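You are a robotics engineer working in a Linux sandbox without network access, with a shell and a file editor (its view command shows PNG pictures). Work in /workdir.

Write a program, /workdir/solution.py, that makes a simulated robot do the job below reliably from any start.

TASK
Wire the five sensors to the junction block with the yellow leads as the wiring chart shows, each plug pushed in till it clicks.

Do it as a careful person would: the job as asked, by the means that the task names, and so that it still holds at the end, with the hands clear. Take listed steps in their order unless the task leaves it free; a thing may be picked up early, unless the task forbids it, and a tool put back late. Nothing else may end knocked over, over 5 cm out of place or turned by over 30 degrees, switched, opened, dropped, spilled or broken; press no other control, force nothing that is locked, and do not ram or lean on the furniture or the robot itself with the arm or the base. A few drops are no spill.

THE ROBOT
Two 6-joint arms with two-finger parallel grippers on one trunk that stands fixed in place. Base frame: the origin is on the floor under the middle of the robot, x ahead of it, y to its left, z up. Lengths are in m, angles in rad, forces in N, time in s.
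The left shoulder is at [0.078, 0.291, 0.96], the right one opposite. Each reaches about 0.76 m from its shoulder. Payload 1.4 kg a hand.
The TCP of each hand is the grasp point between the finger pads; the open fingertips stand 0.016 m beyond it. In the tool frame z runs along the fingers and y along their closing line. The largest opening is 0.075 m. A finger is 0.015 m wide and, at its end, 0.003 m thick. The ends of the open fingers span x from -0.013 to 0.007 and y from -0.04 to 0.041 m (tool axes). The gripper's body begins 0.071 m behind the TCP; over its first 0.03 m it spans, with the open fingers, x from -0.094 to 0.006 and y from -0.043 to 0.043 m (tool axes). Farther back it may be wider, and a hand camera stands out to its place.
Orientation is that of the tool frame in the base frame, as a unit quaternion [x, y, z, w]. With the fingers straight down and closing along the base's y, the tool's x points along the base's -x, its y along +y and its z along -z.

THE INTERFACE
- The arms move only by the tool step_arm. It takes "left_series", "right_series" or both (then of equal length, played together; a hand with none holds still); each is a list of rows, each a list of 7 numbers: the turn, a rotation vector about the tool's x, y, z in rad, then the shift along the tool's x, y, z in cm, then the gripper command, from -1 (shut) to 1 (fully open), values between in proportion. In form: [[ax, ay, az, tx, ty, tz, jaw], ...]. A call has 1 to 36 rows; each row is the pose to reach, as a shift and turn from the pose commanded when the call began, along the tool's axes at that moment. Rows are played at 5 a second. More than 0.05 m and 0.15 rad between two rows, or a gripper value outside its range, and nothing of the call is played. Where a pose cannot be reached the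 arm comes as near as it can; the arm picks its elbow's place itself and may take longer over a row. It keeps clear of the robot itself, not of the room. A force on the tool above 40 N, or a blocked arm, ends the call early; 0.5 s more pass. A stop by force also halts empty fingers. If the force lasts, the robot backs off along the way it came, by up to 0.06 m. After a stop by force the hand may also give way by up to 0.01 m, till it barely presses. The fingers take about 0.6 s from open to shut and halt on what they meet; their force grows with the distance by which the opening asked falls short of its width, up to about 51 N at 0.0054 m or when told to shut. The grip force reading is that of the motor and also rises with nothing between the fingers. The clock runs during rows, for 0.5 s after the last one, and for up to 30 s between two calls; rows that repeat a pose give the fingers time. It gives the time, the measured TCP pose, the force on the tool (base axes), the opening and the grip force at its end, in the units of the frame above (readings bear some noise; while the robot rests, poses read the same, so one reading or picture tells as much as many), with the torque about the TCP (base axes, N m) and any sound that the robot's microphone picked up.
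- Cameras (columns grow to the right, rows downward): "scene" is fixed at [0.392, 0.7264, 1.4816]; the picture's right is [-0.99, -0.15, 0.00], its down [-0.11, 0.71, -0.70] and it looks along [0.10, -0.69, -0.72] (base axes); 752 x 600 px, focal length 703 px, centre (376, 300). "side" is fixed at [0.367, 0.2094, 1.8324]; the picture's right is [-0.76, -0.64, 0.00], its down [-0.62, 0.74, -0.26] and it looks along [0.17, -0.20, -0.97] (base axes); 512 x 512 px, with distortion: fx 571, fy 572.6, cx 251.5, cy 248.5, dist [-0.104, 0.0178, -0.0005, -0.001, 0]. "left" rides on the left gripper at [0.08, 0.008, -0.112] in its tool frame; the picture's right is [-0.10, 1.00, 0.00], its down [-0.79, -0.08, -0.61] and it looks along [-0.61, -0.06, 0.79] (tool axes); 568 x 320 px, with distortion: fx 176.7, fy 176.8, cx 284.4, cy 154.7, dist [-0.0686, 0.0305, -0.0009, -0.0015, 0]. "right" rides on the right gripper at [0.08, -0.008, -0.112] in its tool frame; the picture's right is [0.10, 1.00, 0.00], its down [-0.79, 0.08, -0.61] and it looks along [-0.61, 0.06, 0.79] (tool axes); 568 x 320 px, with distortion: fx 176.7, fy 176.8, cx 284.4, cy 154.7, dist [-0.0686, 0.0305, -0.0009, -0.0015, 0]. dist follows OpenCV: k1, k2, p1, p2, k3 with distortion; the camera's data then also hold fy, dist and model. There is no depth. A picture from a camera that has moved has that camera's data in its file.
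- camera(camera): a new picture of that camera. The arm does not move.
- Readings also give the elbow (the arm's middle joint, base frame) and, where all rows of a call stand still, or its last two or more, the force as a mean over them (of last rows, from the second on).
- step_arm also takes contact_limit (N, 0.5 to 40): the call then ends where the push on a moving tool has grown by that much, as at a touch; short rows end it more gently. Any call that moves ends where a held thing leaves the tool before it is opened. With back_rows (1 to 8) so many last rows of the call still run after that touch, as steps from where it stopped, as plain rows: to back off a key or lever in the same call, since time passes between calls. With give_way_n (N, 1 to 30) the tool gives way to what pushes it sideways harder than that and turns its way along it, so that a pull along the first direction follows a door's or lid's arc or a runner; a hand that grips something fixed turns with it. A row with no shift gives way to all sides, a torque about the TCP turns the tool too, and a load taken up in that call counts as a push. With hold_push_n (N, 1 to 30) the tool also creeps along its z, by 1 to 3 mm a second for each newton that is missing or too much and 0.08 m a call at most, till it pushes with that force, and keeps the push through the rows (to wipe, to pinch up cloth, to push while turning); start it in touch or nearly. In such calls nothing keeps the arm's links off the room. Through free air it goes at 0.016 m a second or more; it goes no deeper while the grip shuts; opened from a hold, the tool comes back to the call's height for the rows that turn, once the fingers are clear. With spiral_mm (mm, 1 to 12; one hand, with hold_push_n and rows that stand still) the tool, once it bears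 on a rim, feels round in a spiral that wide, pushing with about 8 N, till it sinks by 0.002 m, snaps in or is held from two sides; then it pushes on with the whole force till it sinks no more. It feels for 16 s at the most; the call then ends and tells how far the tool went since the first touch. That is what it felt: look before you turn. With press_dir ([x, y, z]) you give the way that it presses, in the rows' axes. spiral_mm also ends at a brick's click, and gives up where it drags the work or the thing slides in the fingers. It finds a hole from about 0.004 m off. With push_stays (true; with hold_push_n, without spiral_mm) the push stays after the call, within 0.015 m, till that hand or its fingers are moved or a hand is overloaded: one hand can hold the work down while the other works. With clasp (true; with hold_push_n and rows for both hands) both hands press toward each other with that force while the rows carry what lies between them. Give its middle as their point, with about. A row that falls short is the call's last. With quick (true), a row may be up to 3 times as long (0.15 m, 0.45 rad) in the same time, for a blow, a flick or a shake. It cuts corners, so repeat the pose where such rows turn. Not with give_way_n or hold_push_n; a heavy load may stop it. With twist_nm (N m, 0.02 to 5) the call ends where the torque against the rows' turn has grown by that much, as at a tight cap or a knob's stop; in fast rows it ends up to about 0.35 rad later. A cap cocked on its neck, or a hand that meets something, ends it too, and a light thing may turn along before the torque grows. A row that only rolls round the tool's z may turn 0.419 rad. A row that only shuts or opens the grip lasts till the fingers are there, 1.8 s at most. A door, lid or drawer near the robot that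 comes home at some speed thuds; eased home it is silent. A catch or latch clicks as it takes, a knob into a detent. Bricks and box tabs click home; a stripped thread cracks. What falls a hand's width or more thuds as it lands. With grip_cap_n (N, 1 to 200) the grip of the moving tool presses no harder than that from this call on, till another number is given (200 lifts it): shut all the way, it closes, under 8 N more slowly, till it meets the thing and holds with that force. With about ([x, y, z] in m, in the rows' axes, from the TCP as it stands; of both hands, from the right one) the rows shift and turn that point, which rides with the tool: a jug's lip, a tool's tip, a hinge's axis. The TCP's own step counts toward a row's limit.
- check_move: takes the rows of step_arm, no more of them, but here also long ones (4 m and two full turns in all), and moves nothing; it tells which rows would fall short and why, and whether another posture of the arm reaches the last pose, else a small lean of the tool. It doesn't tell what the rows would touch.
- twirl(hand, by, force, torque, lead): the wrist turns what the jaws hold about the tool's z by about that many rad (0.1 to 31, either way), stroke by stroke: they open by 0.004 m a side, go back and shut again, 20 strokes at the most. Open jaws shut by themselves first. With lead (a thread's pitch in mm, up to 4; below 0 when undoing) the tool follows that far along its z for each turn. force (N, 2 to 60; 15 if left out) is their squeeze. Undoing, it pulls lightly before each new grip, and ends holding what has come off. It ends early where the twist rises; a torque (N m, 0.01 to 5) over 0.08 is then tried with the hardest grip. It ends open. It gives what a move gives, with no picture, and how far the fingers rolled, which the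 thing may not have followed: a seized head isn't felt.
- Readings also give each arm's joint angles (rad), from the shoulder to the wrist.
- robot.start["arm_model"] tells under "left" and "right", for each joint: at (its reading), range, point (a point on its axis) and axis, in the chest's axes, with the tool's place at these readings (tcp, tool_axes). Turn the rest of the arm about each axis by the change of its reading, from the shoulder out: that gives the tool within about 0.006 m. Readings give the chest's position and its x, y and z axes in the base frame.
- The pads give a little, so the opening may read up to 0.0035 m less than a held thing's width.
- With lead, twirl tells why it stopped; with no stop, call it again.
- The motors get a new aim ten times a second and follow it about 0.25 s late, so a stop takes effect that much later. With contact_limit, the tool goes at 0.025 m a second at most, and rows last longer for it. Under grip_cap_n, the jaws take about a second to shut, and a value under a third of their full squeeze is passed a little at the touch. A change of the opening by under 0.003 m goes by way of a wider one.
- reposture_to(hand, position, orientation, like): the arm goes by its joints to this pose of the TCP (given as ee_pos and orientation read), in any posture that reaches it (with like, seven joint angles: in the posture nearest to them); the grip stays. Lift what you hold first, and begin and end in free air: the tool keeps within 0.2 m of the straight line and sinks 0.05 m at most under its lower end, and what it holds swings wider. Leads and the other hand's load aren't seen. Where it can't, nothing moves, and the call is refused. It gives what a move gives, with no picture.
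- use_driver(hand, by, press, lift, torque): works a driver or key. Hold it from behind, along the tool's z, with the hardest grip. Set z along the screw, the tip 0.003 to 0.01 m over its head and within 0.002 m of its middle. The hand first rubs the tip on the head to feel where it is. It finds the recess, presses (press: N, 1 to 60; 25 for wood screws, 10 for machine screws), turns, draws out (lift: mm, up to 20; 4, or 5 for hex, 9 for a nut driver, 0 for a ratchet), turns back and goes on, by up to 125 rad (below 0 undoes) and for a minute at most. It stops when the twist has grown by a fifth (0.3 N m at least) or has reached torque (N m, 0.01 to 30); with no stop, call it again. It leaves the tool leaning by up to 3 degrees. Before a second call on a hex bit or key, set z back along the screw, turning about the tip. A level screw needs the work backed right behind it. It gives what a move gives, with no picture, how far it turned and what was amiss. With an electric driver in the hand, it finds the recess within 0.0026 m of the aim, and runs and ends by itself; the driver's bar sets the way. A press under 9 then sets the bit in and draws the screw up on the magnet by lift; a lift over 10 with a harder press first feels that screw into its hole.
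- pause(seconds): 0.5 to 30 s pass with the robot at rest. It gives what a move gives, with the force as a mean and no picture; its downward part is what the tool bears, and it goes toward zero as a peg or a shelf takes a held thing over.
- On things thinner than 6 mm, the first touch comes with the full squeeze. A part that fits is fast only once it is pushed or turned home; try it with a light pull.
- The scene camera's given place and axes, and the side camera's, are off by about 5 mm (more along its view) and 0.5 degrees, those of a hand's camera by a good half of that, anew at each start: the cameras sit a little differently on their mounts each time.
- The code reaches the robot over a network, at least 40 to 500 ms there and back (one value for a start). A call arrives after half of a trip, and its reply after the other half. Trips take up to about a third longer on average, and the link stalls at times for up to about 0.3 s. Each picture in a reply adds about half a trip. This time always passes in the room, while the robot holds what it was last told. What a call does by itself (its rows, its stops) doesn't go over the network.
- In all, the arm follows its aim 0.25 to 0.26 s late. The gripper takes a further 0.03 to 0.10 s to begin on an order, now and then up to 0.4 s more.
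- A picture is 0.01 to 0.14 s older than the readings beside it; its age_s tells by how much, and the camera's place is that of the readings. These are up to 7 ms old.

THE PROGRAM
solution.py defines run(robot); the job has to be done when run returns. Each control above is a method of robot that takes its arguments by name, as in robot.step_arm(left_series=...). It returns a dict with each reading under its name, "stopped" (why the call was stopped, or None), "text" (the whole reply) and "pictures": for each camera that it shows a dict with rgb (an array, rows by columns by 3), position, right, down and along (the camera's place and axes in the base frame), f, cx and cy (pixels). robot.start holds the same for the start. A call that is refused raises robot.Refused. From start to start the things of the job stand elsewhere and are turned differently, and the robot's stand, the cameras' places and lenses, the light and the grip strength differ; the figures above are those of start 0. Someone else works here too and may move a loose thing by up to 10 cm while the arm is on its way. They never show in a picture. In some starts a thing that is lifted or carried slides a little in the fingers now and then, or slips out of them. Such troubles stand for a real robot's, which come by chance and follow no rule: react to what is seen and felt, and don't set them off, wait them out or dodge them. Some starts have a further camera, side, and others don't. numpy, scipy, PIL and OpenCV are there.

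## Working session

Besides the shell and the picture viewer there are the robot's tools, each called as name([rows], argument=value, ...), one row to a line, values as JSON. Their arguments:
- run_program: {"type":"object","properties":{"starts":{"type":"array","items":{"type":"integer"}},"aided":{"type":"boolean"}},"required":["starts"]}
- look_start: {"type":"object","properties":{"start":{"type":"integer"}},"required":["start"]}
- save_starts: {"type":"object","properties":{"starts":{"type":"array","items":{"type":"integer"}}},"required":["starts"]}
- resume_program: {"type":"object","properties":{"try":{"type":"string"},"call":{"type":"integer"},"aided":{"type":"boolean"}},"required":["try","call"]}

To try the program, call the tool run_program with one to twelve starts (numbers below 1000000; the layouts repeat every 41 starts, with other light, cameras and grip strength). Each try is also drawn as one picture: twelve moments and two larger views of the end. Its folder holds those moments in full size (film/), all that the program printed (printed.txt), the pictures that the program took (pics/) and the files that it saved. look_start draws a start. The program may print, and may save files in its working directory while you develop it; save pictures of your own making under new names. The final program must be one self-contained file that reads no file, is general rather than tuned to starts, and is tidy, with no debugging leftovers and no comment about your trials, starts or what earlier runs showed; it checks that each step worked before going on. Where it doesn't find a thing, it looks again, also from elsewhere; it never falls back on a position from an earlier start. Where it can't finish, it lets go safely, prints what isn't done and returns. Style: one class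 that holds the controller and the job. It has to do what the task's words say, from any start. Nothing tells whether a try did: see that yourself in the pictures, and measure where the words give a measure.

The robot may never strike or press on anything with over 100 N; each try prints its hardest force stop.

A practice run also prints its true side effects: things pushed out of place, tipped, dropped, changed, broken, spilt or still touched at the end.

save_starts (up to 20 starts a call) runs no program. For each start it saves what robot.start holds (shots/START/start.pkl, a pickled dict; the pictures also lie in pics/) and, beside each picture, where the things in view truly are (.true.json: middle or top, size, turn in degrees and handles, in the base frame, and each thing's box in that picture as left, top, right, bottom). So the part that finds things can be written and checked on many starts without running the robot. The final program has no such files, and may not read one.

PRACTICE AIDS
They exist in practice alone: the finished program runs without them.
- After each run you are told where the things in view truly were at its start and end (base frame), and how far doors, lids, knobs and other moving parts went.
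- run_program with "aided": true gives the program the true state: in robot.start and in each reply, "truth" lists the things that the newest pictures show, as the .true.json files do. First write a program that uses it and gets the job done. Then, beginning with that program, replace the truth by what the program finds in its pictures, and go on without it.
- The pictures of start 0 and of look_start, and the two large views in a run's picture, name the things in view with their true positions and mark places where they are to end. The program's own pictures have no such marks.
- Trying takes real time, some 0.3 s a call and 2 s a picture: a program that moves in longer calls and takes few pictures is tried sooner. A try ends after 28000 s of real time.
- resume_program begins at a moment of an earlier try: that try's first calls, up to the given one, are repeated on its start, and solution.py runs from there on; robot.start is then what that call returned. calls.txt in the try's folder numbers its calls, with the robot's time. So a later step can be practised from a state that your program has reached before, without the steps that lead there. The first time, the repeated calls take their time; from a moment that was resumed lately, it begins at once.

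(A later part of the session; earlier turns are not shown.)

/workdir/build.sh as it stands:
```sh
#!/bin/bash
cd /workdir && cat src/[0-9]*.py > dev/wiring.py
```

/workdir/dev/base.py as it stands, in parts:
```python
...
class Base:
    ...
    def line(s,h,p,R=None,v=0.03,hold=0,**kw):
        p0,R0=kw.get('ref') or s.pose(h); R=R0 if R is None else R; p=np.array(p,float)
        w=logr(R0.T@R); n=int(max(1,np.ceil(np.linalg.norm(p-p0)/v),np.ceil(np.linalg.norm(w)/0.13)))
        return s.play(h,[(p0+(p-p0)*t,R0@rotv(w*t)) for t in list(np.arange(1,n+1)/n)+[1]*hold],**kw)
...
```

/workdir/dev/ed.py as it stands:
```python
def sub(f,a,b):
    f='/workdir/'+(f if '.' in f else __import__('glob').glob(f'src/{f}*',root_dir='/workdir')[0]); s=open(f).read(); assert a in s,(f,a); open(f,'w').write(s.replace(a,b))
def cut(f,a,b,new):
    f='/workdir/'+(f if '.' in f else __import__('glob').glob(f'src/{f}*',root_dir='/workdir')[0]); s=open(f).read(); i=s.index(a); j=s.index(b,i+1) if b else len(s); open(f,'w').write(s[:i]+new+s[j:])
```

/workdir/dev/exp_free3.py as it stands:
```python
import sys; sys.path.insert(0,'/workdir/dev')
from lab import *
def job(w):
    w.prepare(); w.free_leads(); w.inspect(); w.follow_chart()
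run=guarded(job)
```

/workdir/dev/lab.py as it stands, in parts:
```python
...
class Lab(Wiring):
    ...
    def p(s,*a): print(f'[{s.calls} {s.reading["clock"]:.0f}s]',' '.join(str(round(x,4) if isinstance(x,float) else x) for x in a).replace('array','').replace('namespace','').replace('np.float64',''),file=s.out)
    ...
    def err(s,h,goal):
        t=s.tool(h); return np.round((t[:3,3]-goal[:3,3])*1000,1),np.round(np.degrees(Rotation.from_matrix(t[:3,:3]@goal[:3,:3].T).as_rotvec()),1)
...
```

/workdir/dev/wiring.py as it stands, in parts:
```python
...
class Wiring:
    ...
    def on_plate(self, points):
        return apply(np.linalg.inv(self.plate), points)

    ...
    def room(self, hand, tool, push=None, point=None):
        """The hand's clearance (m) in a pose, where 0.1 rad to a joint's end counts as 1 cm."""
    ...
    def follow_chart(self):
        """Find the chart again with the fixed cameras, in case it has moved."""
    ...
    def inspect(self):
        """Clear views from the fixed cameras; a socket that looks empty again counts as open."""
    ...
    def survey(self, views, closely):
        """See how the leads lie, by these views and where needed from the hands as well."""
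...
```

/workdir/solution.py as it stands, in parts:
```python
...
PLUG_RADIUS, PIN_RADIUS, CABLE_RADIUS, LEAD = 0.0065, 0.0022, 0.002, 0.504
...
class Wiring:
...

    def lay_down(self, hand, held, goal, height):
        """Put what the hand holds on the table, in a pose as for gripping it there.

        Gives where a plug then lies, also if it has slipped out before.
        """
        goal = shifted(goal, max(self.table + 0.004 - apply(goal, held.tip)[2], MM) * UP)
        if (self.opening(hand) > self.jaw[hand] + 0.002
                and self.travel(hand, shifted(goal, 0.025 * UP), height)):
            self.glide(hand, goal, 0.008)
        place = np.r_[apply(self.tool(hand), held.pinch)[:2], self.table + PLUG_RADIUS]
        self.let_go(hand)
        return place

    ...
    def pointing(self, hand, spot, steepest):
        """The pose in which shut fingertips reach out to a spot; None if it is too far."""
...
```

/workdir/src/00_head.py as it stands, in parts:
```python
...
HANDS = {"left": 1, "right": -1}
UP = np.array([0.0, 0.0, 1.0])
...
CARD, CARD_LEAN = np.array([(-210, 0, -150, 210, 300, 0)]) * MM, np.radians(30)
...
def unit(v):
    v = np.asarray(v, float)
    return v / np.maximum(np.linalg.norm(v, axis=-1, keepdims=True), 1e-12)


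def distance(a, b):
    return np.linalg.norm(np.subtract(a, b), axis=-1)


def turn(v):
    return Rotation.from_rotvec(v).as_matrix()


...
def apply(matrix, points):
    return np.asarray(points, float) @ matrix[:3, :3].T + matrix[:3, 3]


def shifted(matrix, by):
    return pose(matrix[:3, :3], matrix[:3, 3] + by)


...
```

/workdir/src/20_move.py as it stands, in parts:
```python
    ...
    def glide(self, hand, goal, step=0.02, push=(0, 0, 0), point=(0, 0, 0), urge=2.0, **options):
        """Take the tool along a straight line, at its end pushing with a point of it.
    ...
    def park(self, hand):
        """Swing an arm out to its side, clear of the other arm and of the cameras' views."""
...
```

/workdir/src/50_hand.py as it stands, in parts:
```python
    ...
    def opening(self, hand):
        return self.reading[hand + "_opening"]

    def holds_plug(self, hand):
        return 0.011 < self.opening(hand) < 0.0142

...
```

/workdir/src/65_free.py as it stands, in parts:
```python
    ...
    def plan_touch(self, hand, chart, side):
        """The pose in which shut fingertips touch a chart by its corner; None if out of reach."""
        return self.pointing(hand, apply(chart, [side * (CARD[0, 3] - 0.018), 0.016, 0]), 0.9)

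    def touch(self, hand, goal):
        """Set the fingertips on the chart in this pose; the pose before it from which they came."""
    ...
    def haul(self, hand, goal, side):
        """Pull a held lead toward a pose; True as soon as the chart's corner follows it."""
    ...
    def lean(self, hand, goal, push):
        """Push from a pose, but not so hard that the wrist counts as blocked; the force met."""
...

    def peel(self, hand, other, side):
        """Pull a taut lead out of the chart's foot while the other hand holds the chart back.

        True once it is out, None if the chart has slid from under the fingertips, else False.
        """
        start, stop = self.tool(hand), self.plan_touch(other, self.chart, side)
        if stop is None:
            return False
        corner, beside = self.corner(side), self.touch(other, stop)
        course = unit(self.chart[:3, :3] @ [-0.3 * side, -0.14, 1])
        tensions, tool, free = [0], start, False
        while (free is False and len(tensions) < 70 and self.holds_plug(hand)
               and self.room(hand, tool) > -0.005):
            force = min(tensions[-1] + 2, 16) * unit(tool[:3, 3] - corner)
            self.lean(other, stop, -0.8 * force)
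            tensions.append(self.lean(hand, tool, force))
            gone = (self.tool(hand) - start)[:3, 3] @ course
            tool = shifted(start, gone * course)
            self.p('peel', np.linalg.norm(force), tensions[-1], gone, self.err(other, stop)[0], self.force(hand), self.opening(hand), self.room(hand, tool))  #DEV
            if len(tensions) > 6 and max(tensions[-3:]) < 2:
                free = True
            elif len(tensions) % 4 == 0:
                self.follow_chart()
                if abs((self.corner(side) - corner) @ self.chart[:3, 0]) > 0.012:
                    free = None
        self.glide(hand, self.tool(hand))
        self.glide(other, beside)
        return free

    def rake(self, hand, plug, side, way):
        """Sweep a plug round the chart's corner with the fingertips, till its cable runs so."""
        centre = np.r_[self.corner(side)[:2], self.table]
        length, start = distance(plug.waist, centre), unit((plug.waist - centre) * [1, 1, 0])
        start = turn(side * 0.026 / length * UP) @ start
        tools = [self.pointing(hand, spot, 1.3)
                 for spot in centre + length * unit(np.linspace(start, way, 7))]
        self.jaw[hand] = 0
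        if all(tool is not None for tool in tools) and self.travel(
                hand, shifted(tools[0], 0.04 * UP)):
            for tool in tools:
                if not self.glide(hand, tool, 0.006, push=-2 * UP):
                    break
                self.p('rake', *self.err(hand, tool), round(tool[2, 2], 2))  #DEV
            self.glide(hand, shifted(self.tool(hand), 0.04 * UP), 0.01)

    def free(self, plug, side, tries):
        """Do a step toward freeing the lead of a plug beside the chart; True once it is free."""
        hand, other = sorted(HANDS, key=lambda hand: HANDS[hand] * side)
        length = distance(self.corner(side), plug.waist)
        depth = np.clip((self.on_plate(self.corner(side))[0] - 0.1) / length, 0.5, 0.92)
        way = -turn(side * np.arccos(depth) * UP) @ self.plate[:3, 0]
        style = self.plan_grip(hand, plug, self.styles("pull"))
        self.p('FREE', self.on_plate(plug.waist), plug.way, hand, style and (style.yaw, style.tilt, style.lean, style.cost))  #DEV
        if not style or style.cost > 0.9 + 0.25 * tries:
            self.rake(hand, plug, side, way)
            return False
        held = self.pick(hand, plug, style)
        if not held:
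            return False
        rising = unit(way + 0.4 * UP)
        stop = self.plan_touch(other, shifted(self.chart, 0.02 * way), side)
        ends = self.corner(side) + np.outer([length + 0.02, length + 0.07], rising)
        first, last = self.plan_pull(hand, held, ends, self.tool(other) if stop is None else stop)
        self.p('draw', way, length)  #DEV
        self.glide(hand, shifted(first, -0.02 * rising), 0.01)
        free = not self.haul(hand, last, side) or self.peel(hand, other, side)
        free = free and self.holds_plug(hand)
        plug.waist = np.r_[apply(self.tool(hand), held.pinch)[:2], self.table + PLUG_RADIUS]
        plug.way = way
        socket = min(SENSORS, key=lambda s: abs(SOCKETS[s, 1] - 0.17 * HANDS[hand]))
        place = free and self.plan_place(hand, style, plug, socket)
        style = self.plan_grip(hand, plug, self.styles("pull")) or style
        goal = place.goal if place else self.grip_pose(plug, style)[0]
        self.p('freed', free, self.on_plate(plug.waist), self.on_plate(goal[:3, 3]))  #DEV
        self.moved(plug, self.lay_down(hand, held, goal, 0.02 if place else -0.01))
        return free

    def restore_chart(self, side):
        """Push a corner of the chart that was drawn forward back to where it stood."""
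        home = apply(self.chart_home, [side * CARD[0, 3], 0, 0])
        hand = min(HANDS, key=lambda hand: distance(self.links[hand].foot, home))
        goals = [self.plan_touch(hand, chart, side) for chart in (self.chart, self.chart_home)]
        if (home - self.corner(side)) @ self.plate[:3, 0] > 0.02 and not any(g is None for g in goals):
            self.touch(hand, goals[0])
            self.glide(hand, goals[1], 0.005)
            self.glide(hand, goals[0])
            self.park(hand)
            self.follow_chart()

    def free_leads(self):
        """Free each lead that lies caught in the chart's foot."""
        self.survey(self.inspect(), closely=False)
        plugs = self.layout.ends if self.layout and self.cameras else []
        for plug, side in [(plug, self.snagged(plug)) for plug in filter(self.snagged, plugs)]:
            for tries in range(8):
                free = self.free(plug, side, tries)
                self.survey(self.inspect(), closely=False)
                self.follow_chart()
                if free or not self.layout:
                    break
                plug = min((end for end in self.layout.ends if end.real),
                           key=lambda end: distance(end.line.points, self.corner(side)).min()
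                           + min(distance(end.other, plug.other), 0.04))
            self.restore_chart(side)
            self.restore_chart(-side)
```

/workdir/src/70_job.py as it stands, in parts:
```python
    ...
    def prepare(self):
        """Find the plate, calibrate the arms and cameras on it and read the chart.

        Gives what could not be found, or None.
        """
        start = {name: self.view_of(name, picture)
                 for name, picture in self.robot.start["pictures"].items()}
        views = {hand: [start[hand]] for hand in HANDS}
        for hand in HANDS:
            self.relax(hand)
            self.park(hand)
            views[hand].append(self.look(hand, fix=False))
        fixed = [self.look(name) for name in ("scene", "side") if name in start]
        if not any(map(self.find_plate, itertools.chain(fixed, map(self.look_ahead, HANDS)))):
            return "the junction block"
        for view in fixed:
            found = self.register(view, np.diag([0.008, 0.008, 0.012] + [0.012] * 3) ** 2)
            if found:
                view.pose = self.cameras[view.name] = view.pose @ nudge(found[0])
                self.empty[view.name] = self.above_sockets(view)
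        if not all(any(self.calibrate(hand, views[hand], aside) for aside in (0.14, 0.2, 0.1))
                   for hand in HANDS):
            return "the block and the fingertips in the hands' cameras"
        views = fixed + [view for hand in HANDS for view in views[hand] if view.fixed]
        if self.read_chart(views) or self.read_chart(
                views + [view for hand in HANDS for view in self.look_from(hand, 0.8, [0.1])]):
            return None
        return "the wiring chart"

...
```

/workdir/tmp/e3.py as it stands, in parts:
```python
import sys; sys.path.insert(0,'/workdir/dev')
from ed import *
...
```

```bash
cd /workdir && cat > tmp/e4.py <<'E'
import sys; sys.path.insert(0,'/workdir/dev')
from ed import *
cut('65','    def peel(','    def rake(','''    def peel(self, hand, other, side):
        """Pull a taut lead along the chart's foot while the other hand holds the chart back.

        None if there is no way to go on, else whether the lead went slack before the chart slid.
        """
        start, stop = self.tool(hand), self.plan_touch(other, self.chart, side)
        if stop is None or distance(self.chart[:3, 3], self.chart_home[:3, 3]) > 0.1:
            return None
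        corner, beside = self.corner(side), self.touch(other, stop)
        course = unit(self.chart[:3, :3] @ [-0.3 * side, -0.14, 1])
        tensions, tool = [0], start
        for step in range(1, 70):
            force = min(tensions[-1] + 2, 16) * unit(tool[:3, 3] - corner)
            self.lean(other, stop, -0.8 * force)
            tensions.append(self.lean(hand, tool, force))
            tool = shifted(start, (self.tool(hand) - start)[:3, 3] @ course * course)
            self.p('peel', np.linalg.norm(force), tensions[-1], distance(tool[:3, 3], start[:3, 3]), self.err(other, stop)[0], self.force(hand), self.opening(hand), self.room(hand, tool))  #DEV
            if step % 5 == 0:
                self.follow_chart()
            slack = step > 5 and max(tensions[-3:]) < 2
            able = self.holds_plug(hand) and self.room(hand, tool) > -0.005
            if slack or not able or abs((self.corner(side) - corner) @ self.chart[:3, 0]) > 0.012:
                break
        self.glide(hand, self.tool(hand))
        self.glide(other, beside)
        self.follow_chart()
        return slack if able else None

    def work_loose(self, hand, other, side, goal):
        """Pull a held lead toward a pose and beyond; True once the chart no longer follows it."""
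        slack = True
        for _ in range(7):
            if slack and not self.haul(hand, goal, side):
                return self.holds_plug(hand)
            slack = self.peel(hand, other, side)
            self.p('peeled', slack)  #DEV
            if slack is None:
                break
            tool = self.tool(hand)
            goal = shifted(tool, 0.05 * unit(tool[:3, 3] - self.corner(side)))
        return False

''')
sub('65','''        depth = np.clip((self.on_plate(self.corner(side))[0] - 0.1) / length, 0.5, 0.92)
        way = -turn(side * np.arccos(depth) * UP) @ self.plate[:3, 0]
''','''        way = turn(0.4 * side * UP) @ unit(self.chart[:3, 2] * [1, 1, 0])
''')
sub('65','''        free = not self.haul(hand, last, side) or self.peel(hand, other, side)
        free = free and self.holds_plug(hand)
''','''        free = self.work_loose(hand, other, side, last)
        self.park(other)
''')
cut('65','            for tries in range(8):',None,'''            for tries in range(8):
                free = self.free(plug, side, tries)
                for corner in (side, -side):
                    self.restore_chart(corner)
                self.survey(self.inspect(), closely=False)
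                if free or not self.layout:
                    break
                plug = min((end for end in self.layout.ends if end.real),
                           key=lambda end: distance(end.line.points, self.corner(side)).min()
                           + min(distance(end.waist, plug.waist), 0.04)
                           + min(distance(end.other, plug.other), 0.04))
''')
cut('65','    def restore_chart(','    def free_leads(','''    def restore_chart(self, side):
        """Push a corner of the chart that was drawn forward back to where it stood."""
        self.park_both()
        self.follow_chart()
        home = apply(self.chart_home, [side * CARD[0, 3], 0, 0])
        hand = min(HANDS, key=lambda hand: distance(self.links[hand].foot, home))
        now, before = (self.plan_touch(hand, chart, side) for chart in (self.chart, self.chart_home))
        drawn = (home - self.corner(side)) @ self.plate[:3, 0]
        if drawn > 0.02 and now is not None and before is not None:
            self.touch(hand, now)
            self.glide(hand, before, 0.005)
            self.glide(hand, now)
            self.park(hand)
            self.follow_chart()

''')
sub('60','''        for hand in HANDS:
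            self.park(hand)
        views = [self.look''','''        self.park_both()
        views = [self.look''')
open('/workdir/src/20_move.py','a').write('''
    def park_both(self):
        for hand in HANDS:
            self.park(hand)
''')
E
python tmp/e4.py && ./build.sh && grep -h "chart \[" runs/05[02]_start{19,15,86}/out.txt; grep -h -E "FREE|draw" runs/050_start{15,86}/out.txt | cut -c1-150; sed -n '/def rake/,/def restore/p' src/65_free.py
```

```text
[26 77s] chart [ 0.2695  0.0198 -0.0374] 0.613 [7.6275 8.9696] [4 3 2 1 0] [2 4 0 3 1]
[26 78s] chart [ 0.2694  0.0206 -0.0379] 0.6149 [6.8577 8.4784] [4 3 2 1 0] [2 4 0 3 1]
[26 69s] chart [ 0.3131 -0.137   0.1485] 0.5479 [4.8929 6.3718] [4 3 2 1 0] [2 4 0 3 1]
[26 68s] chart [ 0.2819  0.1332 -0.0212] 0.5123 [3.9429 7.6058] [4 3 2 1 0] [2 4 0 3 1]
[28 69s] FREE [ 0.3188  0.2186 -0.0255] [0.0926 0.9957 0.    ] left ((0.75), -0.8, (-0.38), (2.3924581400350013))
[49 108s] FREE [ 0.2343  0.2067 -0.0255] [-0.489   0.8723  0.    ] left ((0.0), -0.55, (-0.13), (0.7450000000000001))
[61 131s] draw [-0.9185  0.3955  0.    ] 0.1429
[197 247s] FREE [ 0.1212  0.1454 -0.0255] [-0.8826  0.4701  0.    ] left ((0.0), -0.3, (0.0), (0.3))
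[209 270s] draw [-0.9185  0.3955  0.    ] 0.1854
[28 68s] FREE [ 0.287  -0.1854 -0.0255] [ 0.0461 -0.9989  0.    ] right ((-0.25), -0.8, (0.38), (1.7411059388817844))
[49 105s] FREE [ 0.282  -0.1849 -0.0255] [ 0.0058 -1.      0.    ] right ((-0.25), -0.55, (0.38), (1.4911059388817844))
[70 139s] FREE [ 0.2763 -0.1846 -0.0255] [ 0.0057 -1.      0.    ] right ((-0.25), -0.55, (0.38), (1.4911059388817844))
[91 173s] FREE [ 0.2698 -0.1827 -0.0255] [-0.0794 -0.9968  0.    ] right ((0.0), -0.55, (0.38), (1.12))
[107 201s] draw [-0.9183 -0.3959  0.    ] 0.1044
    def rake(self, hand, plug, side, way):
        """Sweep a plug round the chart's corner with the fingertips, till its cable runs so."""
        centre = np.r_[self.corner(side)[:2], self.table]
        length, start = distance(plug.waist, centre), unit((plug.waist - centre) * [1, 1, 0])
        start = turn(side * 0.026 / length * UP) @ start
        tools = [self.pointing(hand, spot, 1.3)
                 for spot in centre + length * unit(np.linspace(start, way, 7))]
        self.jaw[hand] = 0
        if all(tool is not None for tool in tools) and self.travel(
                hand, shifted(tools[0], 0.04 * UP)):
            for tool in tools:
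                if not self.glide(hand, tool, 0.006, push=-2 * UP):
                    break
                self.p('rake', *self.err(hand, tool), round(tool[2, 2], 2))  #DEV
            self.glide(hand, shifted(self.tool(hand), 0.04 * UP), 0.01)

    def free(self, plug, side, tries):
        """Do a step toward freeing the lead of a plug beside the chart; True once it is free."""
        hand, other = sorted(HANDS, key=lambda hand: HANDS[hand] * side)
        length = distance(self.corner(side), plug.waist)
        way = turn(0.4 * side * UP) @ unit(self.chart[:3, 2] * [1, 1, 0])
        style = self.plan_grip(hand, plug, self.styles("pull"))
        self.p('FREE', self.on_plate(plug.waist), plug.way, hand, style and (style.yaw, style.tilt, style.lean, style.cost))  #DEV
        if not style or style.cost > 0.9 + 0.25 * tries:
            self.rake(hand, plug, side, way)
            return False
        held = self.pick(hand, plug, style)
        if not held:
            return False
        rising = unit(way + 0.4 * UP)
        stop = self.plan_touch(other, shifted(self.chart, 0.02 * way), side)
        ends = self.corner(side) + np.outer([length + 0.02, length + 0.07], rising)
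        first, last = self.plan_pull(hand, held, ends, self.tool(other) if stop is None else stop)
        self.p('draw', way, length)  #DEV
        self.glide(hand, shifted(first, -0.02 * rising), 0.01)
        free = self.work_loose(hand, other, side, last)
        self.park(other)
        plug.waist = np.r_[apply(self.tool(hand), held.pinch)[:2], self.table + PLUG_RADIUS]
        plug.way = way
        socket = min(SENSORS, key=lambda s: abs(SOCKETS[s, 1] - 0.17 * HANDS[hand]))
        place = free and self.plan_place(hand, style, plug, socket)
        style = self.plan_grip(hand, plug, self.styles("pull")) or style
        goal = place.goal if place else self.grip_pose(plug, style)[0]
        self.p('freed', free, self.on_plate(plug.waist), self.on_plate(goal[:3, 3]))  #DEV
        self.moved(plug, self.lay_down(hand, held, goal, 0.02 if place else -0.01))
        return free

    def restore_chart(self, side):
```

```bash
cd /workdir && cat > tmp/e5.py <<'E'
import sys; sys.path.insert(0,'/workdir/dev')
from ed import *
sub('65','''    def rake(self, hand, plug, side, way):''','''    def short_of_block(self, spot):
        """A spot, moved out if it is too near the block."""
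        return spot + max(0.1 - self.on_plate(spot)[0], 0) * self.plate[:3, 0]

    def rake(self, hand, plug, side, way):''')
sub('65','self.pointing(hand, spot, 1.3)','self.pointing(hand, self.short_of_block(spot), 1.3)')
sub('65','''        plug.waist = np.r_[apply(self.tool(hand), held.pinch)[:2], self.table + PLUG_RADIUS]
        plug.way = way
''','''        plug.waist, plug.way = self.short_of_block(self.beneath(hand, held)), way
''')
sub('50','''        place = np.r_[apply(self.tool(hand), held.pinch)[:2], self.table + PLUG_RADIUS]
''','''        place = self.beneath(hand, held)
''')
sub('50','''    def lay_down(self''','''    def beneath(self, hand, held):
        """Where a held plug would lie on the table straight below."""
        return np.r_[apply(self.tool(hand), held.pinch)[:2], self.table + PLUG_RADIUS]

    def lay_down(self''')
E
python tmp/e5.py && ./build.sh && cp dev/exp_free3.py solution.py && python -c "import solution"; cat > dev/fr.sh <<'E'
#!/bin/bash
for f in /workdir/runs/$(printf %03d $1)_start${2:-*}/out.txt; do echo "== $f" | sed 's/.*runs.//'; awk '/\] peel /{printf "%.0f@%.0f ", $5, $6*1000; next} /\] follow/{s=$0; sub(/.*follow /,"",s); gsub(/ +/," ",s); gsub(/\. /," ",s); printf "%s ", s; next} /chart lost/{printf "LOST%.2f ", $5} /peeled/{print "peeled",$4} /\] FREE/{print $1,"FREE"} /freed/{print $1,"freed",$4} />>/{s=$0; sub(/.*>> step_arm/,"",s); printf "{%s} ", substr(s,1,40)} /Error|Trace/{print}' $f; echo; done
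E
chmod +x dev/fr.sh
```

```text
(no output)
```

run_program(starts=[19,60,101,15,4], aided=true)

```text
start 19: the program ran to its end; ended at 1005 s after 785 calls; force stops 0; side effects: none; picture: runs/053_start19/film.png
truly, at the start (base frame, m): sensor lead middle [0.392, -0.011, 0.745]; sensor plug middle [0.375, 0.264, 0.747], turned -177.0 degrees; sensor plug middle [0.393, -0.288, 0.747], turned -3.0 degrees; sensor lead middle [0.401, 0.063, 0.745]; sensor plug middle [0.396, 0.34, 0.747], turned -175.0 degrees; sensor plug middle [0.383, -0.213, 0.747], turned -13.0 degrees; sensor lead middle [0.466, 0.097, 0.743]; sensor plug middle [0.436, 0.372, 0.747], turned 7.0 degrees; sensor plug middle [0.496, -0.179, 0.747], turned 7.0 degrees; sensor lead middle [0.424, -0.032, 0.743]; sensor plug middle [0.41, 0.245, 0.747], turned 6.0 degrees; sensor plug middle [0.438, -0.309, 0.747], turned 4.0 degrees; sensor lead middle [0.594, 0.073, 0.744]; sensor plug middle [0.642, 0.346, 0.747], turned -12.0 degrees; sensor plug middle [0.547, -0.2, 0.747], turned 171.0 degrees; wiring chart middle [0.678, 0.006, 0.873], turned -92.0 degrees
truly, at the end (base frame, m): sensor lead middle [0.392, -0.011, 0.745]; sensor plug middle [0.375, 0.264, 0.747], turned -177.0 degrees; sensor plug middle [0.393, -0.288, 0.747], turned -3.0 degrees; sensor lead middle [0.401, 0.063, 0.745]; sensor plug middle [0.396, 0.34, 0.747], turned -175.0 degrees; sensor plug middle [0.383, -0.213, 0.747], turned -13.0 degrees; sensor lead middle [0.466, 0.097, 0.743]; sensor plug middle [0.436, 0.373, 0.747], turned 9.0 degrees; sensor plug middle [0.496, -0.179, 0.747], turned 8.0 degrees; sensor lead middle [0.424, -0.032, 0.743]; sensor plug middle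 [0.41, 0.245, 0.747], turned 6.0 degrees; sensor plug middle [0.438, -0.309, 0.747], turned 4.0 degrees; sensor lead middle [0.518, 0.141, 0.756]; sensor plug middle [0.494, 0.294, 0.747], turned -156.0 degrees; sensor plug middle [0.585, -0.066, 0.747], turned 25.0 degrees; foot bush middle [0.297, -0.558, 0.755], turned 180.0 degrees

start 60: the program ran to its end; ended at 540 s after 434 calls; force stops 0; side effects: none; picture: runs/053_start60/film.png
truly, at the start (base frame, m): sensor lead middle [0.392, -0.011, 0.745]; sensor plug middle [0.375, 0.264, 0.747], turned -177.0 degrees; sensor plug middle [0.393, -0.288, 0.747], turned -3.0 degrees; sensor lead middle [0.401, 0.063, 0.745]; sensor plug middle [0.396, 0.34, 0.747], turned -175.0 degrees; sensor plug middle [0.383, -0.213, 0.747], turned -13.0 degrees; sensor lead middle [0.466, 0.097, 0.743]; sensor plug middle [0.436, 0.372, 0.747], turned 7.0 degrees; sensor plug middle [0.496, -0.179, 0.747], turned 7.0 degrees; sensor lead middle [0.424, -0.032, 0.743]; sensor plug middle [0.41, 0.245, 0.747], turned 6.0 degrees; sensor plug middle [0.438, -0.309, 0.747], turned 4.0 degrees; sensor lead middle [0.594, 0.073, 0.744]; sensor plug middle [0.642, 0.346, 0.747], turned -12.0 degrees; sensor plug middle [0.547, -0.2, 0.747], turned 171.0 degrees; foot bush middle [0.297, -0.558, 0.755], turned 180.0 degrees
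truly, at the end (base frame, m): sensor lead middle [0.392, -0.011, 0.745]; sensor plug middle [0.375, 0.264, 0.747], turned -177.0 degrees; sensor plug middle [0.393, -0.288, 0.747], turned -3.0 degrees; sensor lead middle [0.401, 0.063, 0.745]; sensor plug middle [0.396, 0.34, 0.747], turned -175.0 degrees; sensor plug middle [0.383, -0.213, 0.747], turned -13.0 degrees; sensor lead middle [0.465, 0.097, 0.743]; sensor plug middle [0.436, 0.373, 0.747], turned 7.0 degrees; sensor plug middle [0.496, -0.179, 0.747], turned 7.0 degrees; sensor lead middle [0.424, -0.032, 0.743]; sensor plug middle [0.41, 0.245, 0.747], turned 6.0 degrees; sensor plug middle [0.438, -0.309, 0.747], turned 4.0 degrees; sensor lead middle [0.517, 0.088, 0.75]; sensor plug middle [0.473, 0.254, 0.747], turned 18.0 degrees; sensor plug middle [0.532, -0.129, 0.747], turned -172.0 degrees; foot bush middle [0.297, -0.558, 0.755], turned 180.0 degrees

start 101: the program ran to its end; ended at 549 s after 453 calls; force stops 0; side effects: none; picture: runs/053_start101/film.png
truly, at the start (base frame, m): sensor lead middle [0.392, -0.011, 0.745]; sensor plug middle [0.375, 0.264, 0.747], turned -177.0 degrees; sensor plug middle [0.393, -0.288, 0.747], turned -3.0 degrees; sensor lead middle [0.401, 0.063, 0.745]; sensor plug middle [0.396, 0.34, 0.747], turned -175.0 degrees; sensor plug middle [0.383, -0.213, 0.747], turned -13.0 degrees; sensor lead middle [0.466, 0.097, 0.743]; sensor plug middle [0.436, 0.372, 0.747], turned 7.0 degrees; sensor plug middle [0.496, -0.179, 0.747], turned 7.0 degrees; sensor lead middle [0.424, -0.032, 0.743]; sensor plug middle [0.41, 0.245, 0.747], turned 6.0 degrees; sensor plug middle [0.438, -0.309, 0.747], turned 4.0 degrees;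 sensor lead middle [0.594, 0.073, 0.744]; sensor plug middle [0.642, 0.346, 0.747], turned -12.0 degrees; sensor plug middle [0.547, -0.2, 0.747], turned 171.0 degrees; wiring chart middle [0.678, 0.006, 0.873], turned -92.0 degrees
truly, at the end (base frame, m): sensor lead middle [0.392, -0.011, 0.745]; sensor plug middle [0.375, 0.264, 0.747], turned -177.0 degrees; sensor plug middle [0.393, -0.288, 0.747], turned -3.0 degrees; sensor lead middle [0.401, 0.063, 0.745]; sensor plug middle [0.396, 0.34, 0.747], turned -175.0 degrees; sensor plug middle [0.383, -0.213, 0.747], turned -13.0 degrees; sensor lead middle [0.462, 0.096, 0.743]; sensor plug middle [0.436, 0.373, 0.747], turned 14.0 degrees; sensor plug middle [0.496, -0.179, 0.747], turned 14.0 degrees; sensor lead middle [0.424, -0.032, 0.743]; sensor plug middle [0.41, 0.245, 0.747], turned 7.0 degrees; sensor plug middle [0.438, -0.309, 0.747], turned 5.0 degrees; sensor lead middle [0.514, 0.082, 0.752]; sensor plug middle [0.478, 0.219, 0.747], turned -1.0 degrees; sensor plug middle [0.55, -0.104, 0.747], turned -147.0 degrees; foot bush middle [0.297, -0.558, 0.755], turned 180.0 degrees

start 15: the program ran to its end; ended at 279 s after 187 calls; force stops 0; side effects: none; picture: runs/053_start15/film.png
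truly, at the start (base frame, m): sensor lead middle [0.475, 0.039, 0.744]; sensor plug middle [0.49, 0.315, 0.747], turned -95.0 degrees; sensor plug middle [0.47, -0.237, 0.747], turned -1.0 degrees; sensor lead middle [0.515, 0.101, 0.743]; sensor plug middle [0.471, 0.375, 0.747], turned 9.0 degrees; sensor plug middle [0.559, -0.172, 0.747], turned 10.0 degrees; sensor lead middle [0.493, 0.113, 0.745]; sensor plug middle [0.532, 0.387, 0.747], turned -3.0 degrees; sensor plug middle [0.464, -0.161, 0.747], turned -96.0 degrees; sensor lead middle [0.632, -0.132, 0.743]; sensor plug middle [0.635, 0.144, 0.747], turned -5.0 degrees; sensor plug middle [0.633, -0.409, 0.747], turned -7.0 degrees; sensor lead middle [0.674, -0.059, 0.745]; sensor plug middle [0.731, 0.211, 0.747], turned -7.0 degrees; sensor plug middle [0.605, -0.327, 0.747], turned -108.0 degrees
truly, at the end (base frame, m): sensor lead middle [0.475, 0.039, 0.744]; sensor plug middle [0.49, 0.315, 0.747], turned -95.0 degrees; sensor plug middle [0.47, -0.237, 0.747], turned -1.0 degrees; sensor lead middle [0.515, 0.101, 0.743]; sensor plug middle [0.471, 0.375, 0.747], turned 9.0 degrees; sensor plug middle [0.559, -0.172, 0.747], turned 10.0 degrees; sensor lead middle [0.493, 0.113, 0.745]; sensor plug middle [0.532, 0.387, 0.747], turned -3.0 degrees; sensor plug middle [0.464, -0.161, 0.747], turned -96.0 degrees; sensor lead middle [0.632, -0.134, 0.743]; sensor plug middle [0.625, 0.143, 0.747], turned 11.0 degrees; sensor plug middle [0.633, -0.411, 0.747], turned 3.0 degrees; sensor lead middle [0.582, -0.009, 0.744]; sensor plug middle [0.554, 0.248, 0.748], turned -84.0 degrees; sensor plug middle [0.613, -0.276, 0.747], turned 11.0 degrees; pump cover middle [0.1, 0.815, 0.747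], turned -5.0 degrees

start 4: the program ran to its end; ended at 596 s after 450 calls; force stops 0; side effects: none; picture: runs/053_start4/film.png
truly, at the start (base frame, m): sensor lead middle [0.488, 0.157, 0.743]; sensor plug middle [0.494, 0.43, 0.747], turned 6.0 degrees; sensor plug middle [0.486, -0.115, 0.747], turned 19.0 degrees; sensor lead middle [0.51, -0.017, 0.744]; sensor plug middle [0.463, 0.255, 0.747], turned -82.0 degrees; sensor plug middle [0.547, -0.291, 0.747], turned 8.0 degrees; sensor lead middle [0.581, 0.063, 0.743]; sensor plug middle [0.584, 0.341, 0.747], turned 0.0 degrees; sensor plug middle [0.578, -0.214, 0.747], turned 0.0 degrees; sensor lead middle [0.609, 0.152, 0.743]; sensor plug middle [0.623, 0.429, 0.747], turned -2.0 degrees; sensor plug middle [0.594, -0.124, 0.747], turned -3.0 degrees; sensor lead middle [0.676, 0.181, 0.745]; sensor plug middle [0.649, 0.457, 0.747], turned 6.0 degrees; sensor plug middle [0.699, -0.093, 0.747], turned -179.0 degrees; foot bush middle [0.397, -0.458, 0.755], turned 180.0 degrees
truly, at the end (base frame, m): sensor lead middle [0.488, 0.157, 0.743]; sensor plug middle [0.494, 0.43, 0.747], turned 5.0 degrees; sensor plug middle [0.486, -0.115, 0.747], turned 18.0 degrees; sensor lead middle [0.51, -0.017, 0.744]; sensor plug middle [0.463, 0.255, 0.747], turned -99.0 degrees; sensor plug middle [0.547, -0.291, 0.747], turned 8.0 degrees; sensor lead middle [0.581, 0.063, 0.743]; sensor plug middle [0.584, 0.341, 0.747], turned 8.0 degrees; sensor plug middle [0.578, -0.214, 0.747], turned 2.0 degrees; sensor lead middle [0.603, 0.153, 0.743]; sensor plug middle [0.623, 0.429, 0.747], turned -3.0 degrees; sensor plug middle [0.595, -0.122, 0.747], turned 0.0 degrees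; sensor lead middle [0.608, 0.228, 0.746]; sensor plug middle [0.669, 0.489, 0.747], turned 176.0 degrees; sensor plug middle [0.492, 0.025, 0.747], turned 136.0 degrees; foot bush middle [0.397, -0.503, 0.755], turned 180.0 degrees
```

```bash
cd /workdir; dev/fr.sh 53
```

```text
053_start101/out.txt
[28 FREE
[-26 -2 147.] 0.78 2@0 3@0 4@1 5@1 5@2 [-21 2 129.] 0.72 6@2 6@2 6@3 7@3 7@3 [-21 2 129.] 0.72 7@4 7@4 7@4 7@4 7@4 [-22 3 129.] 0.72 7@5 6@6 6@6 6@6 7@6 [-21 4 129.] 0.72 7@6 7@6 7@6 7@6 7@6 [-21 4 131.] 0.71 6@7 6@8 6@8 6@7 6@7 [-21 5 130.] 0.71 6@7 6@7 6@7 6@8 6@8 [-21 6 132.] 0.71 6@8 6@8 6@8 6@8 6@9 [-21 6 132.] 0.71 6@9 6@10 6@9 6@9 6@10 [-21 7 131.] 0.71 6@11 6@10 7@10 7@10 7@11 [-21 7 131.] 0.71 7@11 7@11 7@11 6@12 6@12 [-21 7 133.] 0.71 7@12 6@13 6@13 6@14 6@14 [-21 7 135.] 0.71 7@14 7@14 7@14 7@14 7@14 [-21 7 134.] 0.71 7@14 7@14 7@14 7@14 [-18 -7 171.] 0.72 peeled False
1@0 2@0 4@0 5@1 6@1 [-16 -3 158.] 0.72 6@3 7@4 8@4 8@5 8@6 [-16 -3 158.] 0.72 9@7 9@8 9@10 9@10 9@12 [-16 -2 158.] 0.71 8@14 9@16 9@18 8@21 8@23 [-16 -2 158.] 0.71 8@27 7@29 7@32 7@35 7@38 [-16 -2 157.] 0.71 8@41 8@43 9@45 9@47 10@49 [-16 -2 158.] 0.71 11@50 12@51 12@52 12@52 11@53 [-16 -2 159.] 0.71 10@56 10@59 10@62 11@63 10@65 [-16 -2 160.] 0.71 11@66 11@67 10@69 9@74 9@79 [-15 -2 160.] 0.71 8@84 8@88 9@92 9@93 10@94 [-15 -2 161.] 0.71 11@96 11@96 11@95 11@96 11@96 [-16 -1 164.] 0.71 11@96 11@96 11@96 11@96 11@96 [-16 -1 163.] 0.71 11@96 11@96 11@96 11@96 11@96 [-16 -1 164.] 0.71 11@96 11@96 11@96 11@96 [ -5 -38 237.] 0.65 peeled False
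1@1 2@4 2@7 2@11 2@14 [ 1 -38 231.] 0.69 2@18 2@23 2@26 2@31 2@35 [ 2 -38 227.] 0.68 2@39 [ 2 -38 228.] 0.68 peeled True
[ 2 -38 228.] 0.68 [ 2 -38 228.] 0.68 [ 2 -38 228.] 0.68 [428 freed True
[ 2 -38 229.] 0.74 [ 30 -21 94.] 0.74 [ 30 -21 94.] 0.74 [ 30 -21 94.] 0.74 
053_start15/out.txt
[28 FREE
[0 0 3.] 0.75 [0 0 3.] 0.75 [44 FREE
[-22 -5 97.] 0.76 2@0 3@1 4@1 5@3 6@4 [-20 -2 81.] 0.74 7@6 7@9 7@12 6@16 6@20 [-18 -3 83.] 0.74 7@21 8@24 9@25 9@29 10@32 [-18 -3 85.] 0.74 11@34 12@36 12@37 12@37 12@37 [-20 -2 84.] 0.74 12@38 12@38 12@38 12@39 13@38 [-20 -1 86.] 0.74 12@38 12@39 12@40 12@40 12@41 [-21 0 86.] 0.74 13@42 13@41 13@40 12@42 12@43 [-20 1 87.] 0.74 1@70 0@78 0@83 [ -6 -11 60.] 0.74 peeled True
[ -6 -11 59.] 0.74 [ -6 -11 59.] 0.74 [ -6 -11 59.] 0.74 [170 freed True
[ -6 -11 59.] 0.75 [ -6 -11 59.] 0.75 [ -6 -11 59.] 0.75 
053_start19/out.txt
[28 FREE
[-24 -2 162.] 0.67 1@2 2@3 4@3 5@3 5@3 [-23 4 158.] 0.64 5@3 5@3 5@3 5@3 5@4 [-23 4 156.] 0.65 5@4 5@4 6@4 6@4 6@4 [-23 4 157.] 0.64 6@4 6@4 6@5 6@4 6@4 [-23 4 157.] 0.65 6@4 5@4 5@5 5@5 5@4 [-22 4 154.] 0.65 5@5 5@5 5@5 5@5 6@5 [-22 5 154.] 0.65 6@5 6@6 5@6 5@7 5@7 [-22 6 154.] 0.65 5@7 5@7 5@6 5@6 5@6 [-22 6 155.] 0.65 5@6 5@6 5@6 5@6 5@6 [-22 6 155.] 0.65 5@6 5@6 5@6 6@6 6@6 [-21 6 154.] 0.65 6@7 6@7 6@7 6@7 6@7 [-21 6 155.] 0.65 6@7 5@6 5@6 5@6 5@8 [-21 6 154.] 0.65 5@7 6@7 6@7 6@7 6@7 [-21 6 154.] 0.65 6@8 6@8 6@8 6@9 [-20 -7 195.] 0.68 peeled False
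1@0 3@0 4@1 4@1 5@0 [-19 -3 184.] 0.64 5@1 6@2 5@3 6@3 6@3 [-19 -3 186.] 0.64 6@3 6@3 6@3 6@3 6@3 [-18 -3 185.] 0.64 6@3 6@4 6@4 7@4 7@4 [-18 -2 183.] 0.64 6@4 6@4 6@4 6@4 6@4 [-17 -1 179.] 0.64 6@4 5@4 5@4 5@4 5@4 [-17 -0 178.] 0.64 5@4 4@5 4@5 5@5 5@5 [-17 0 178.] 0.64 5@6 5@6 5@5 5@6 5@6 [-17 0 180.] 0.64 5@6 4@6 4@5 4@5 4@5 [-17 2 178.] 0.64 4@5 4@5 4@5 4@5 4@5 [-17 2 179.] 0.64 4@5 5@5 5@5 5@5 5@5 [-17 2 182.] 0.64 5@5 5@5 5@5 5@5 5@5 [-16 2 179.] 0.64 5@5 5@5 4@7 5@7 5@7 [-17 2 181.] 0.64 5@7 5@7 5@7 5@7 [-17 -6 205.] 0.68 peeled False
1@0 2@1 4@2 5@4 6@3 [-16 -2 196.] 0.64 6@4 7@4 7@5 7@5 7@5 [-16 -2 195.] 0.64 8@5 7@6 7@6 6@8 6@8 [-15 -1 193.] 0.64 6@8 6@10 7@10 6@12 7@12 [-16 -1 198.] 0.64 7@13 7@14 7@15 7@16 7@17 [-15 -0 195.] 0.64 6@19 6@19 7@19 6@20 6@22 [-15 0 193.] 0.64 7@23 7@22 8@22 8@22 7@24 [-14 -0 194.] 0.64 8@24 7@26 7@26 8@26 8@26 [-15 -0 195.] 0.64 8@26 8@26 8@27 7@30 7@30 [-15 -1 199.] 0.64 7@31 7@33 7@33 8@34 7@36 [-14 0 196.] 0.64 7@39 7@40 7@43 8@45 9@45 [-14 0 197.] 0.64 8@48 8@50 8@54 8@56 7@60 [-14 -1 201.] 0.64 6@62 6@64 6@68 5@71 5@73 [-13 0 199.] 0.64 5@77 5@80 6@83 6@85 [-11 -21 251.] 0.68 peeled False
2@0 3@2 4@3 5@4 6@6 [-10 -20 243.] 0.63 5@10 6@11 8@12 9@13 9@16 [-10 -19 241.] 0.63 10@17 10@17 10@18 11@18 11@18 [-10 -19 244.] 0.63 11@18 11@19 11@20 10@20 10@22 [-11 -18 244.] 0.63 11@22 11@22 11@22 11@22 11@22 [-12 -18 245.] 0.63 11@22 11@22 11@22 11@22 11@22 [-12 -17 244.] 0.63 11@22 11@22 11@22 11@22 11@22 [-12 -17 245.] 0.63 11@22 11@23 11@23 11@22 11@22 [-12 -17 245.] 0.63 11@23 11@23 11@23 11@23 11@23 [-12 -17 246.] 0.63 11@23 11@23 11@23 11@23 11@23 [-12 -17 246.] 0.63 11@23 11@23 11@24 11@24 11@24 [-13 -16 247.] 0.63 11@24 11@24 11@24 11@24 11@24 [-13 -16 246.] 0.63 11@24 11@24 11@24 11@24 11@24 [-13 -16 247.] 0.63 11@24 11@25 11@24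 11@24 [ -2 -49 314.] 0.66 peeled False
1@2 2@3 2@5 2@8 2@10 [ 2 -47 296.] 0.62 1@13 [ 3 -47 293.] 0.67 peeled True
[ 3 -47 293.] 0.67 [ 3 -47 293.] 0.67 [ 3 -47 293.] 0.67 [760 freed True
[ 3 -47 293.] 0.67 [ 35 -23 138.] 0.7 [ 35 -23 137.] 0.7 [ 35 -23 137.] 0.7 
053_start4/out.txt
[27 FREE
[ 2 3 -7.] 0.78 [ 2 3 -7.] 0.78 [40 FREE
[ 2 3 -7.] 0.78 [ 2 3 -7.] 0.78 [48 FREE
[-15 13 -83.] 0.77 2@2 3@2 4@2 6@3 6@3 [-10 10 -61.] 0.57 7@3 7@4 7@5 6@5 6@5 [ -7 12 -62.] 0.58 6@6 5@6 5@6 5@6 4@6 [ -7 11 -60.] 0.58 4@7 4@7 3@7 3@7 4@7 [ -7 11 -60.] 0.59 4@8 4@7 4@7 4@7 4@8 [ -7 11 -60.] 0.59 4@8 4@8 4@8 4@8 4@8 [ -7 11 -60.] 0.59 4@8 4@8 4@8 4@8 4@8 [ -6 11 -59.] 0.59 4@8 4@8 4@8 4@8 4@9 [ -6 11 -57.] 0.59 4@9 4@9 3@9 3@9 3@9 [ -6 11 -57.] 0.59 3@8 3@8 3@8 3@9 3@9 [ -6 11 -56.] 0.59 3@9 3@8 3@8 3@8 3@8 [ -6 11 -54.] 0.59 3@9 3@10 3@9 3@9 3@9 [ -6 10 -54.] 0.59 3@9 3@9 3@10 3@10 3@10 [ -6 10 -54.] 0.59 3@10 3@10 3@10 3@10 [ -6 11 -63.] 0.69 peeled False
2@1 4@1 5@2 6@2 7@3 [ -1 8 -37.] 0.57 8@4 8@4 8@5 8@6 8@6 [ -0 8 -36.] 0.57 8@7 7@7 7@7 6@7 6@7 [ -0 8 -34.] 0.58 5@8 5@8 5@8 5@9 5@9 [ 1 8 -32.] 0.57 4@9 5@9 5@9 5@9 5@9 [ 1 8 -32.] 0.58 5@9 5@10 4@10 4@11 4@11 [ 1 8 -32.] 0.58 4@11 3@11 3@11 3@11 3@11 [ 1 8 -32.] 0.58 3@11 3@11 3@11 3@11 3@11 [ 2 7 -28.] 0.58 3@11 3@11 3@12 3@12 3@12 [ 2 7 -31.] 0.58 3@12 3@11 3@12 3@12 3@12 [ 2 7 -31.] 0.58 3@12 3@12 3@12 3@12 3@12 [ 2 7 -28.] 0.58 3@12 3@12 3@12 3@12 3@12 [ 2 7 -28.] 0.58 3@12 3@12 3@12 3@12 3@12 [ 2 7 -28.] 0.59 3@13 4@13 4@13 3@13 [ 2 8 -38.] 0.7 peeled False
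2@2 3@3 5@3 6@3 7@3 [ 6 5 -19.] 0.59 7@3 8@3 9@4 8@5 9@6 [ 7 6 -16.] 0.6 9@7 8@8 8@8 7@9 7@10 [ 7 6 -15.] 0.6 6@10 6@11 5@11 5@11 4@10 [10 7 -6.] 0.61 2@8 0@5 1@6 [11 8 -6.] 0.69 peeled True
[11 8 -6.] 0.69 [11 8 -7.] 0.69 [11 8 -7.] 0.69 [439 freed True
[11 7 -5.] 0.78 [11 7 -5.] 0.78 [11 7 -5.] 0.78 
053_start60/out.txt
[28 FREE
[-29 -2 151.] 0.65 1@2 2@2 3@3 4@3 5@3 [-26 1 136.] 0.63 5@2 6@2 6@3 6@3 6@3 [-25 3 136.] 0.64 6@3 6@3 6@3 6@3 6@3 [-25 3 135.] 0.64 6@3 6@3 6@3 5@4 5@3 [-24 4 133.] 0.65 5@4 5@4 5@3 5@3 5@3 [-24 6 132.] 0.65 5@3 5@3 5@3 5@3 5@3 [-23 9 130.] 0.66 5@3 5@3 5@3 5@3 5@3 [-23 9 131.] 0.66 5@3 5@3 5@3 4@4 4@4 [-23 9 134.] 0.66 4@4 4@5 4@5 4@5 4@6 [-23 11 134.] 0.66 [-23 5 153.] 0.68 peeled False
2@0 3@0 4@1 5@2 6@2 [-22 8 140.] 0.63 7@2 7@2 8@3 7@5 8@6 [-22 8 140.] 0.63 7@7 7@8 8@10 8@10 9@11 [-21 9 137.] 0.63 9@13 9@14 8@16 9@18 9@18 [-21 9 137.] 0.63 10@18 10@19 11@20 11@21 11@22 [-21 9 137.] 0.63 11@24 11@25 11@28 11@29 11@32 [-22 10 137.] 0.63 10@34 11@35 11@36 11@37 11@40 [-22 10 140.] 0.63 11@40 11@41 11@42 11@42 11@43 [-21 10 139.] 0.63 11@43 11@43 11@44 11@44 11@45 [-22 10 140.] 0.63 11@46 11@46 11@47 11@48 11@49 [-22 10 139.] 0.63 11@50 11@51 11@51 11@51 11@52 [-22 10 143.] 0.63 11@53 11@54 11@54 11@55 11@56 [-21 10 142.] 0.63 11@57 11@57 11@58 11@59 11@60 [-21 10 142.] 0.63 11@61 11@62 11@62 11@62 [ -9 -26 237.] 0.68 peeled False
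1@2 3@1 3@3 5@3 6@4 [ -7 -23 226.] 0.63 6@4 6@7 5@10 5@14 5@16 [ -4 -25 222.] 0.64 5@18 6@19 7@21 7@23 8@24 [ -4 -24 221.] 0.63 9@26 9@28 10@29 10@30 11@31 [ -5 -22 220.] 0.63 12@32 11@33 11@35 12@34 12@34 [ -6 -21 221.] 0.64 12@34 4@48 0@59 0@63 1@65 [ 25 -44 173.] 0.69 [ 25 -44 173.] 0.69 peeled True
[ 25 -44 173.] 0.69 [ 25 -44 173.] 0.69 [ 25 -44 173.] 0.69 [418 freed True
[ 25 -44 172.] 0.71 [ 24 -45 174.] 0.71 [ 24 -45 174.] 0.71 
```

```bash
cd /workdir && cat > tmp/e6.py <<'E'
import sys; sys.path.insert(0,'/workdir/dev')
from ed import *
cut('65','        start, stop = self.tool(hand), self.plan_touch(other','    def work_loose(','''        tool, stop = self.tool(hand), self.plan_touch(other, self.chart, side)
        if stop is None or distance(self.chart[:3, 3], self.chart_home[:3, 3]) > 0.1:
            return None
        corner, beside = self.corner(side), self.touch(other, stop)
        course, tensions = self.chart[:3, :3] @ [-0.2 * side, -0.14, 1], [0]
        for step in range(1, 50):
            way, force = unit(tool[:3, 3] - corner), min(tensions[-1] + 2, 16)
            self.lean(other, stop, -0.8 * force * way)
            tensions.append(self.lean(hand, tool, force * way))
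            tool = shifted(tool, (self.tool(hand) - tool)[:3, 3] @ way / (course @ way) * course)
            self.p('peel', force, tensions[-1], distance(tool[:3, 3], corner), self.err(other, stop)[0], self.force(hand), self.opening(hand), self.room(hand, tool), way @ self.chart[:3, :3])  #DEV
            if step % 5 == 0:
                self.follow_chart()
            slack = step > 5 and max(tensions[-3:]) < 2
            able = self.holds_plug(hand) and self.room(hand, tool) > -0.005
            if slack or not able or abs((self.corner(side) - corner) @ self.chart[:3, 0]) > 0.012:
                break
        self.glide(hand, shifted(tool, -0.015 * way))
        self.glide(other, shifted(self.tool(other), 0.03 * self.chart[:3, 2]))
        self.glide(other, beside)
        self.follow_chart()
        return slack if able else None

''')
sub('65','goal = shifted(tool, 0.05 * unit(','goal = shifted(tool, 0.06 * unit(')
E
python tmp/e6.py && ./build.sh; sed -i 's/printf "%s ", s; next} \/chart lost/if(s!=last \&\& (++nf%2||!inpeel))printf "%s ", s; last=s; inpeel=0; next} \/chart lost/; s/{printf "%.0f@%.0f ", $5, $6\*1000; next}/{inpeel=1; if(++np%2)printf "%.0f@%.0f ", $5, $6*1000; next}/' dev/fr.sh
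```

```text
(no output)
```

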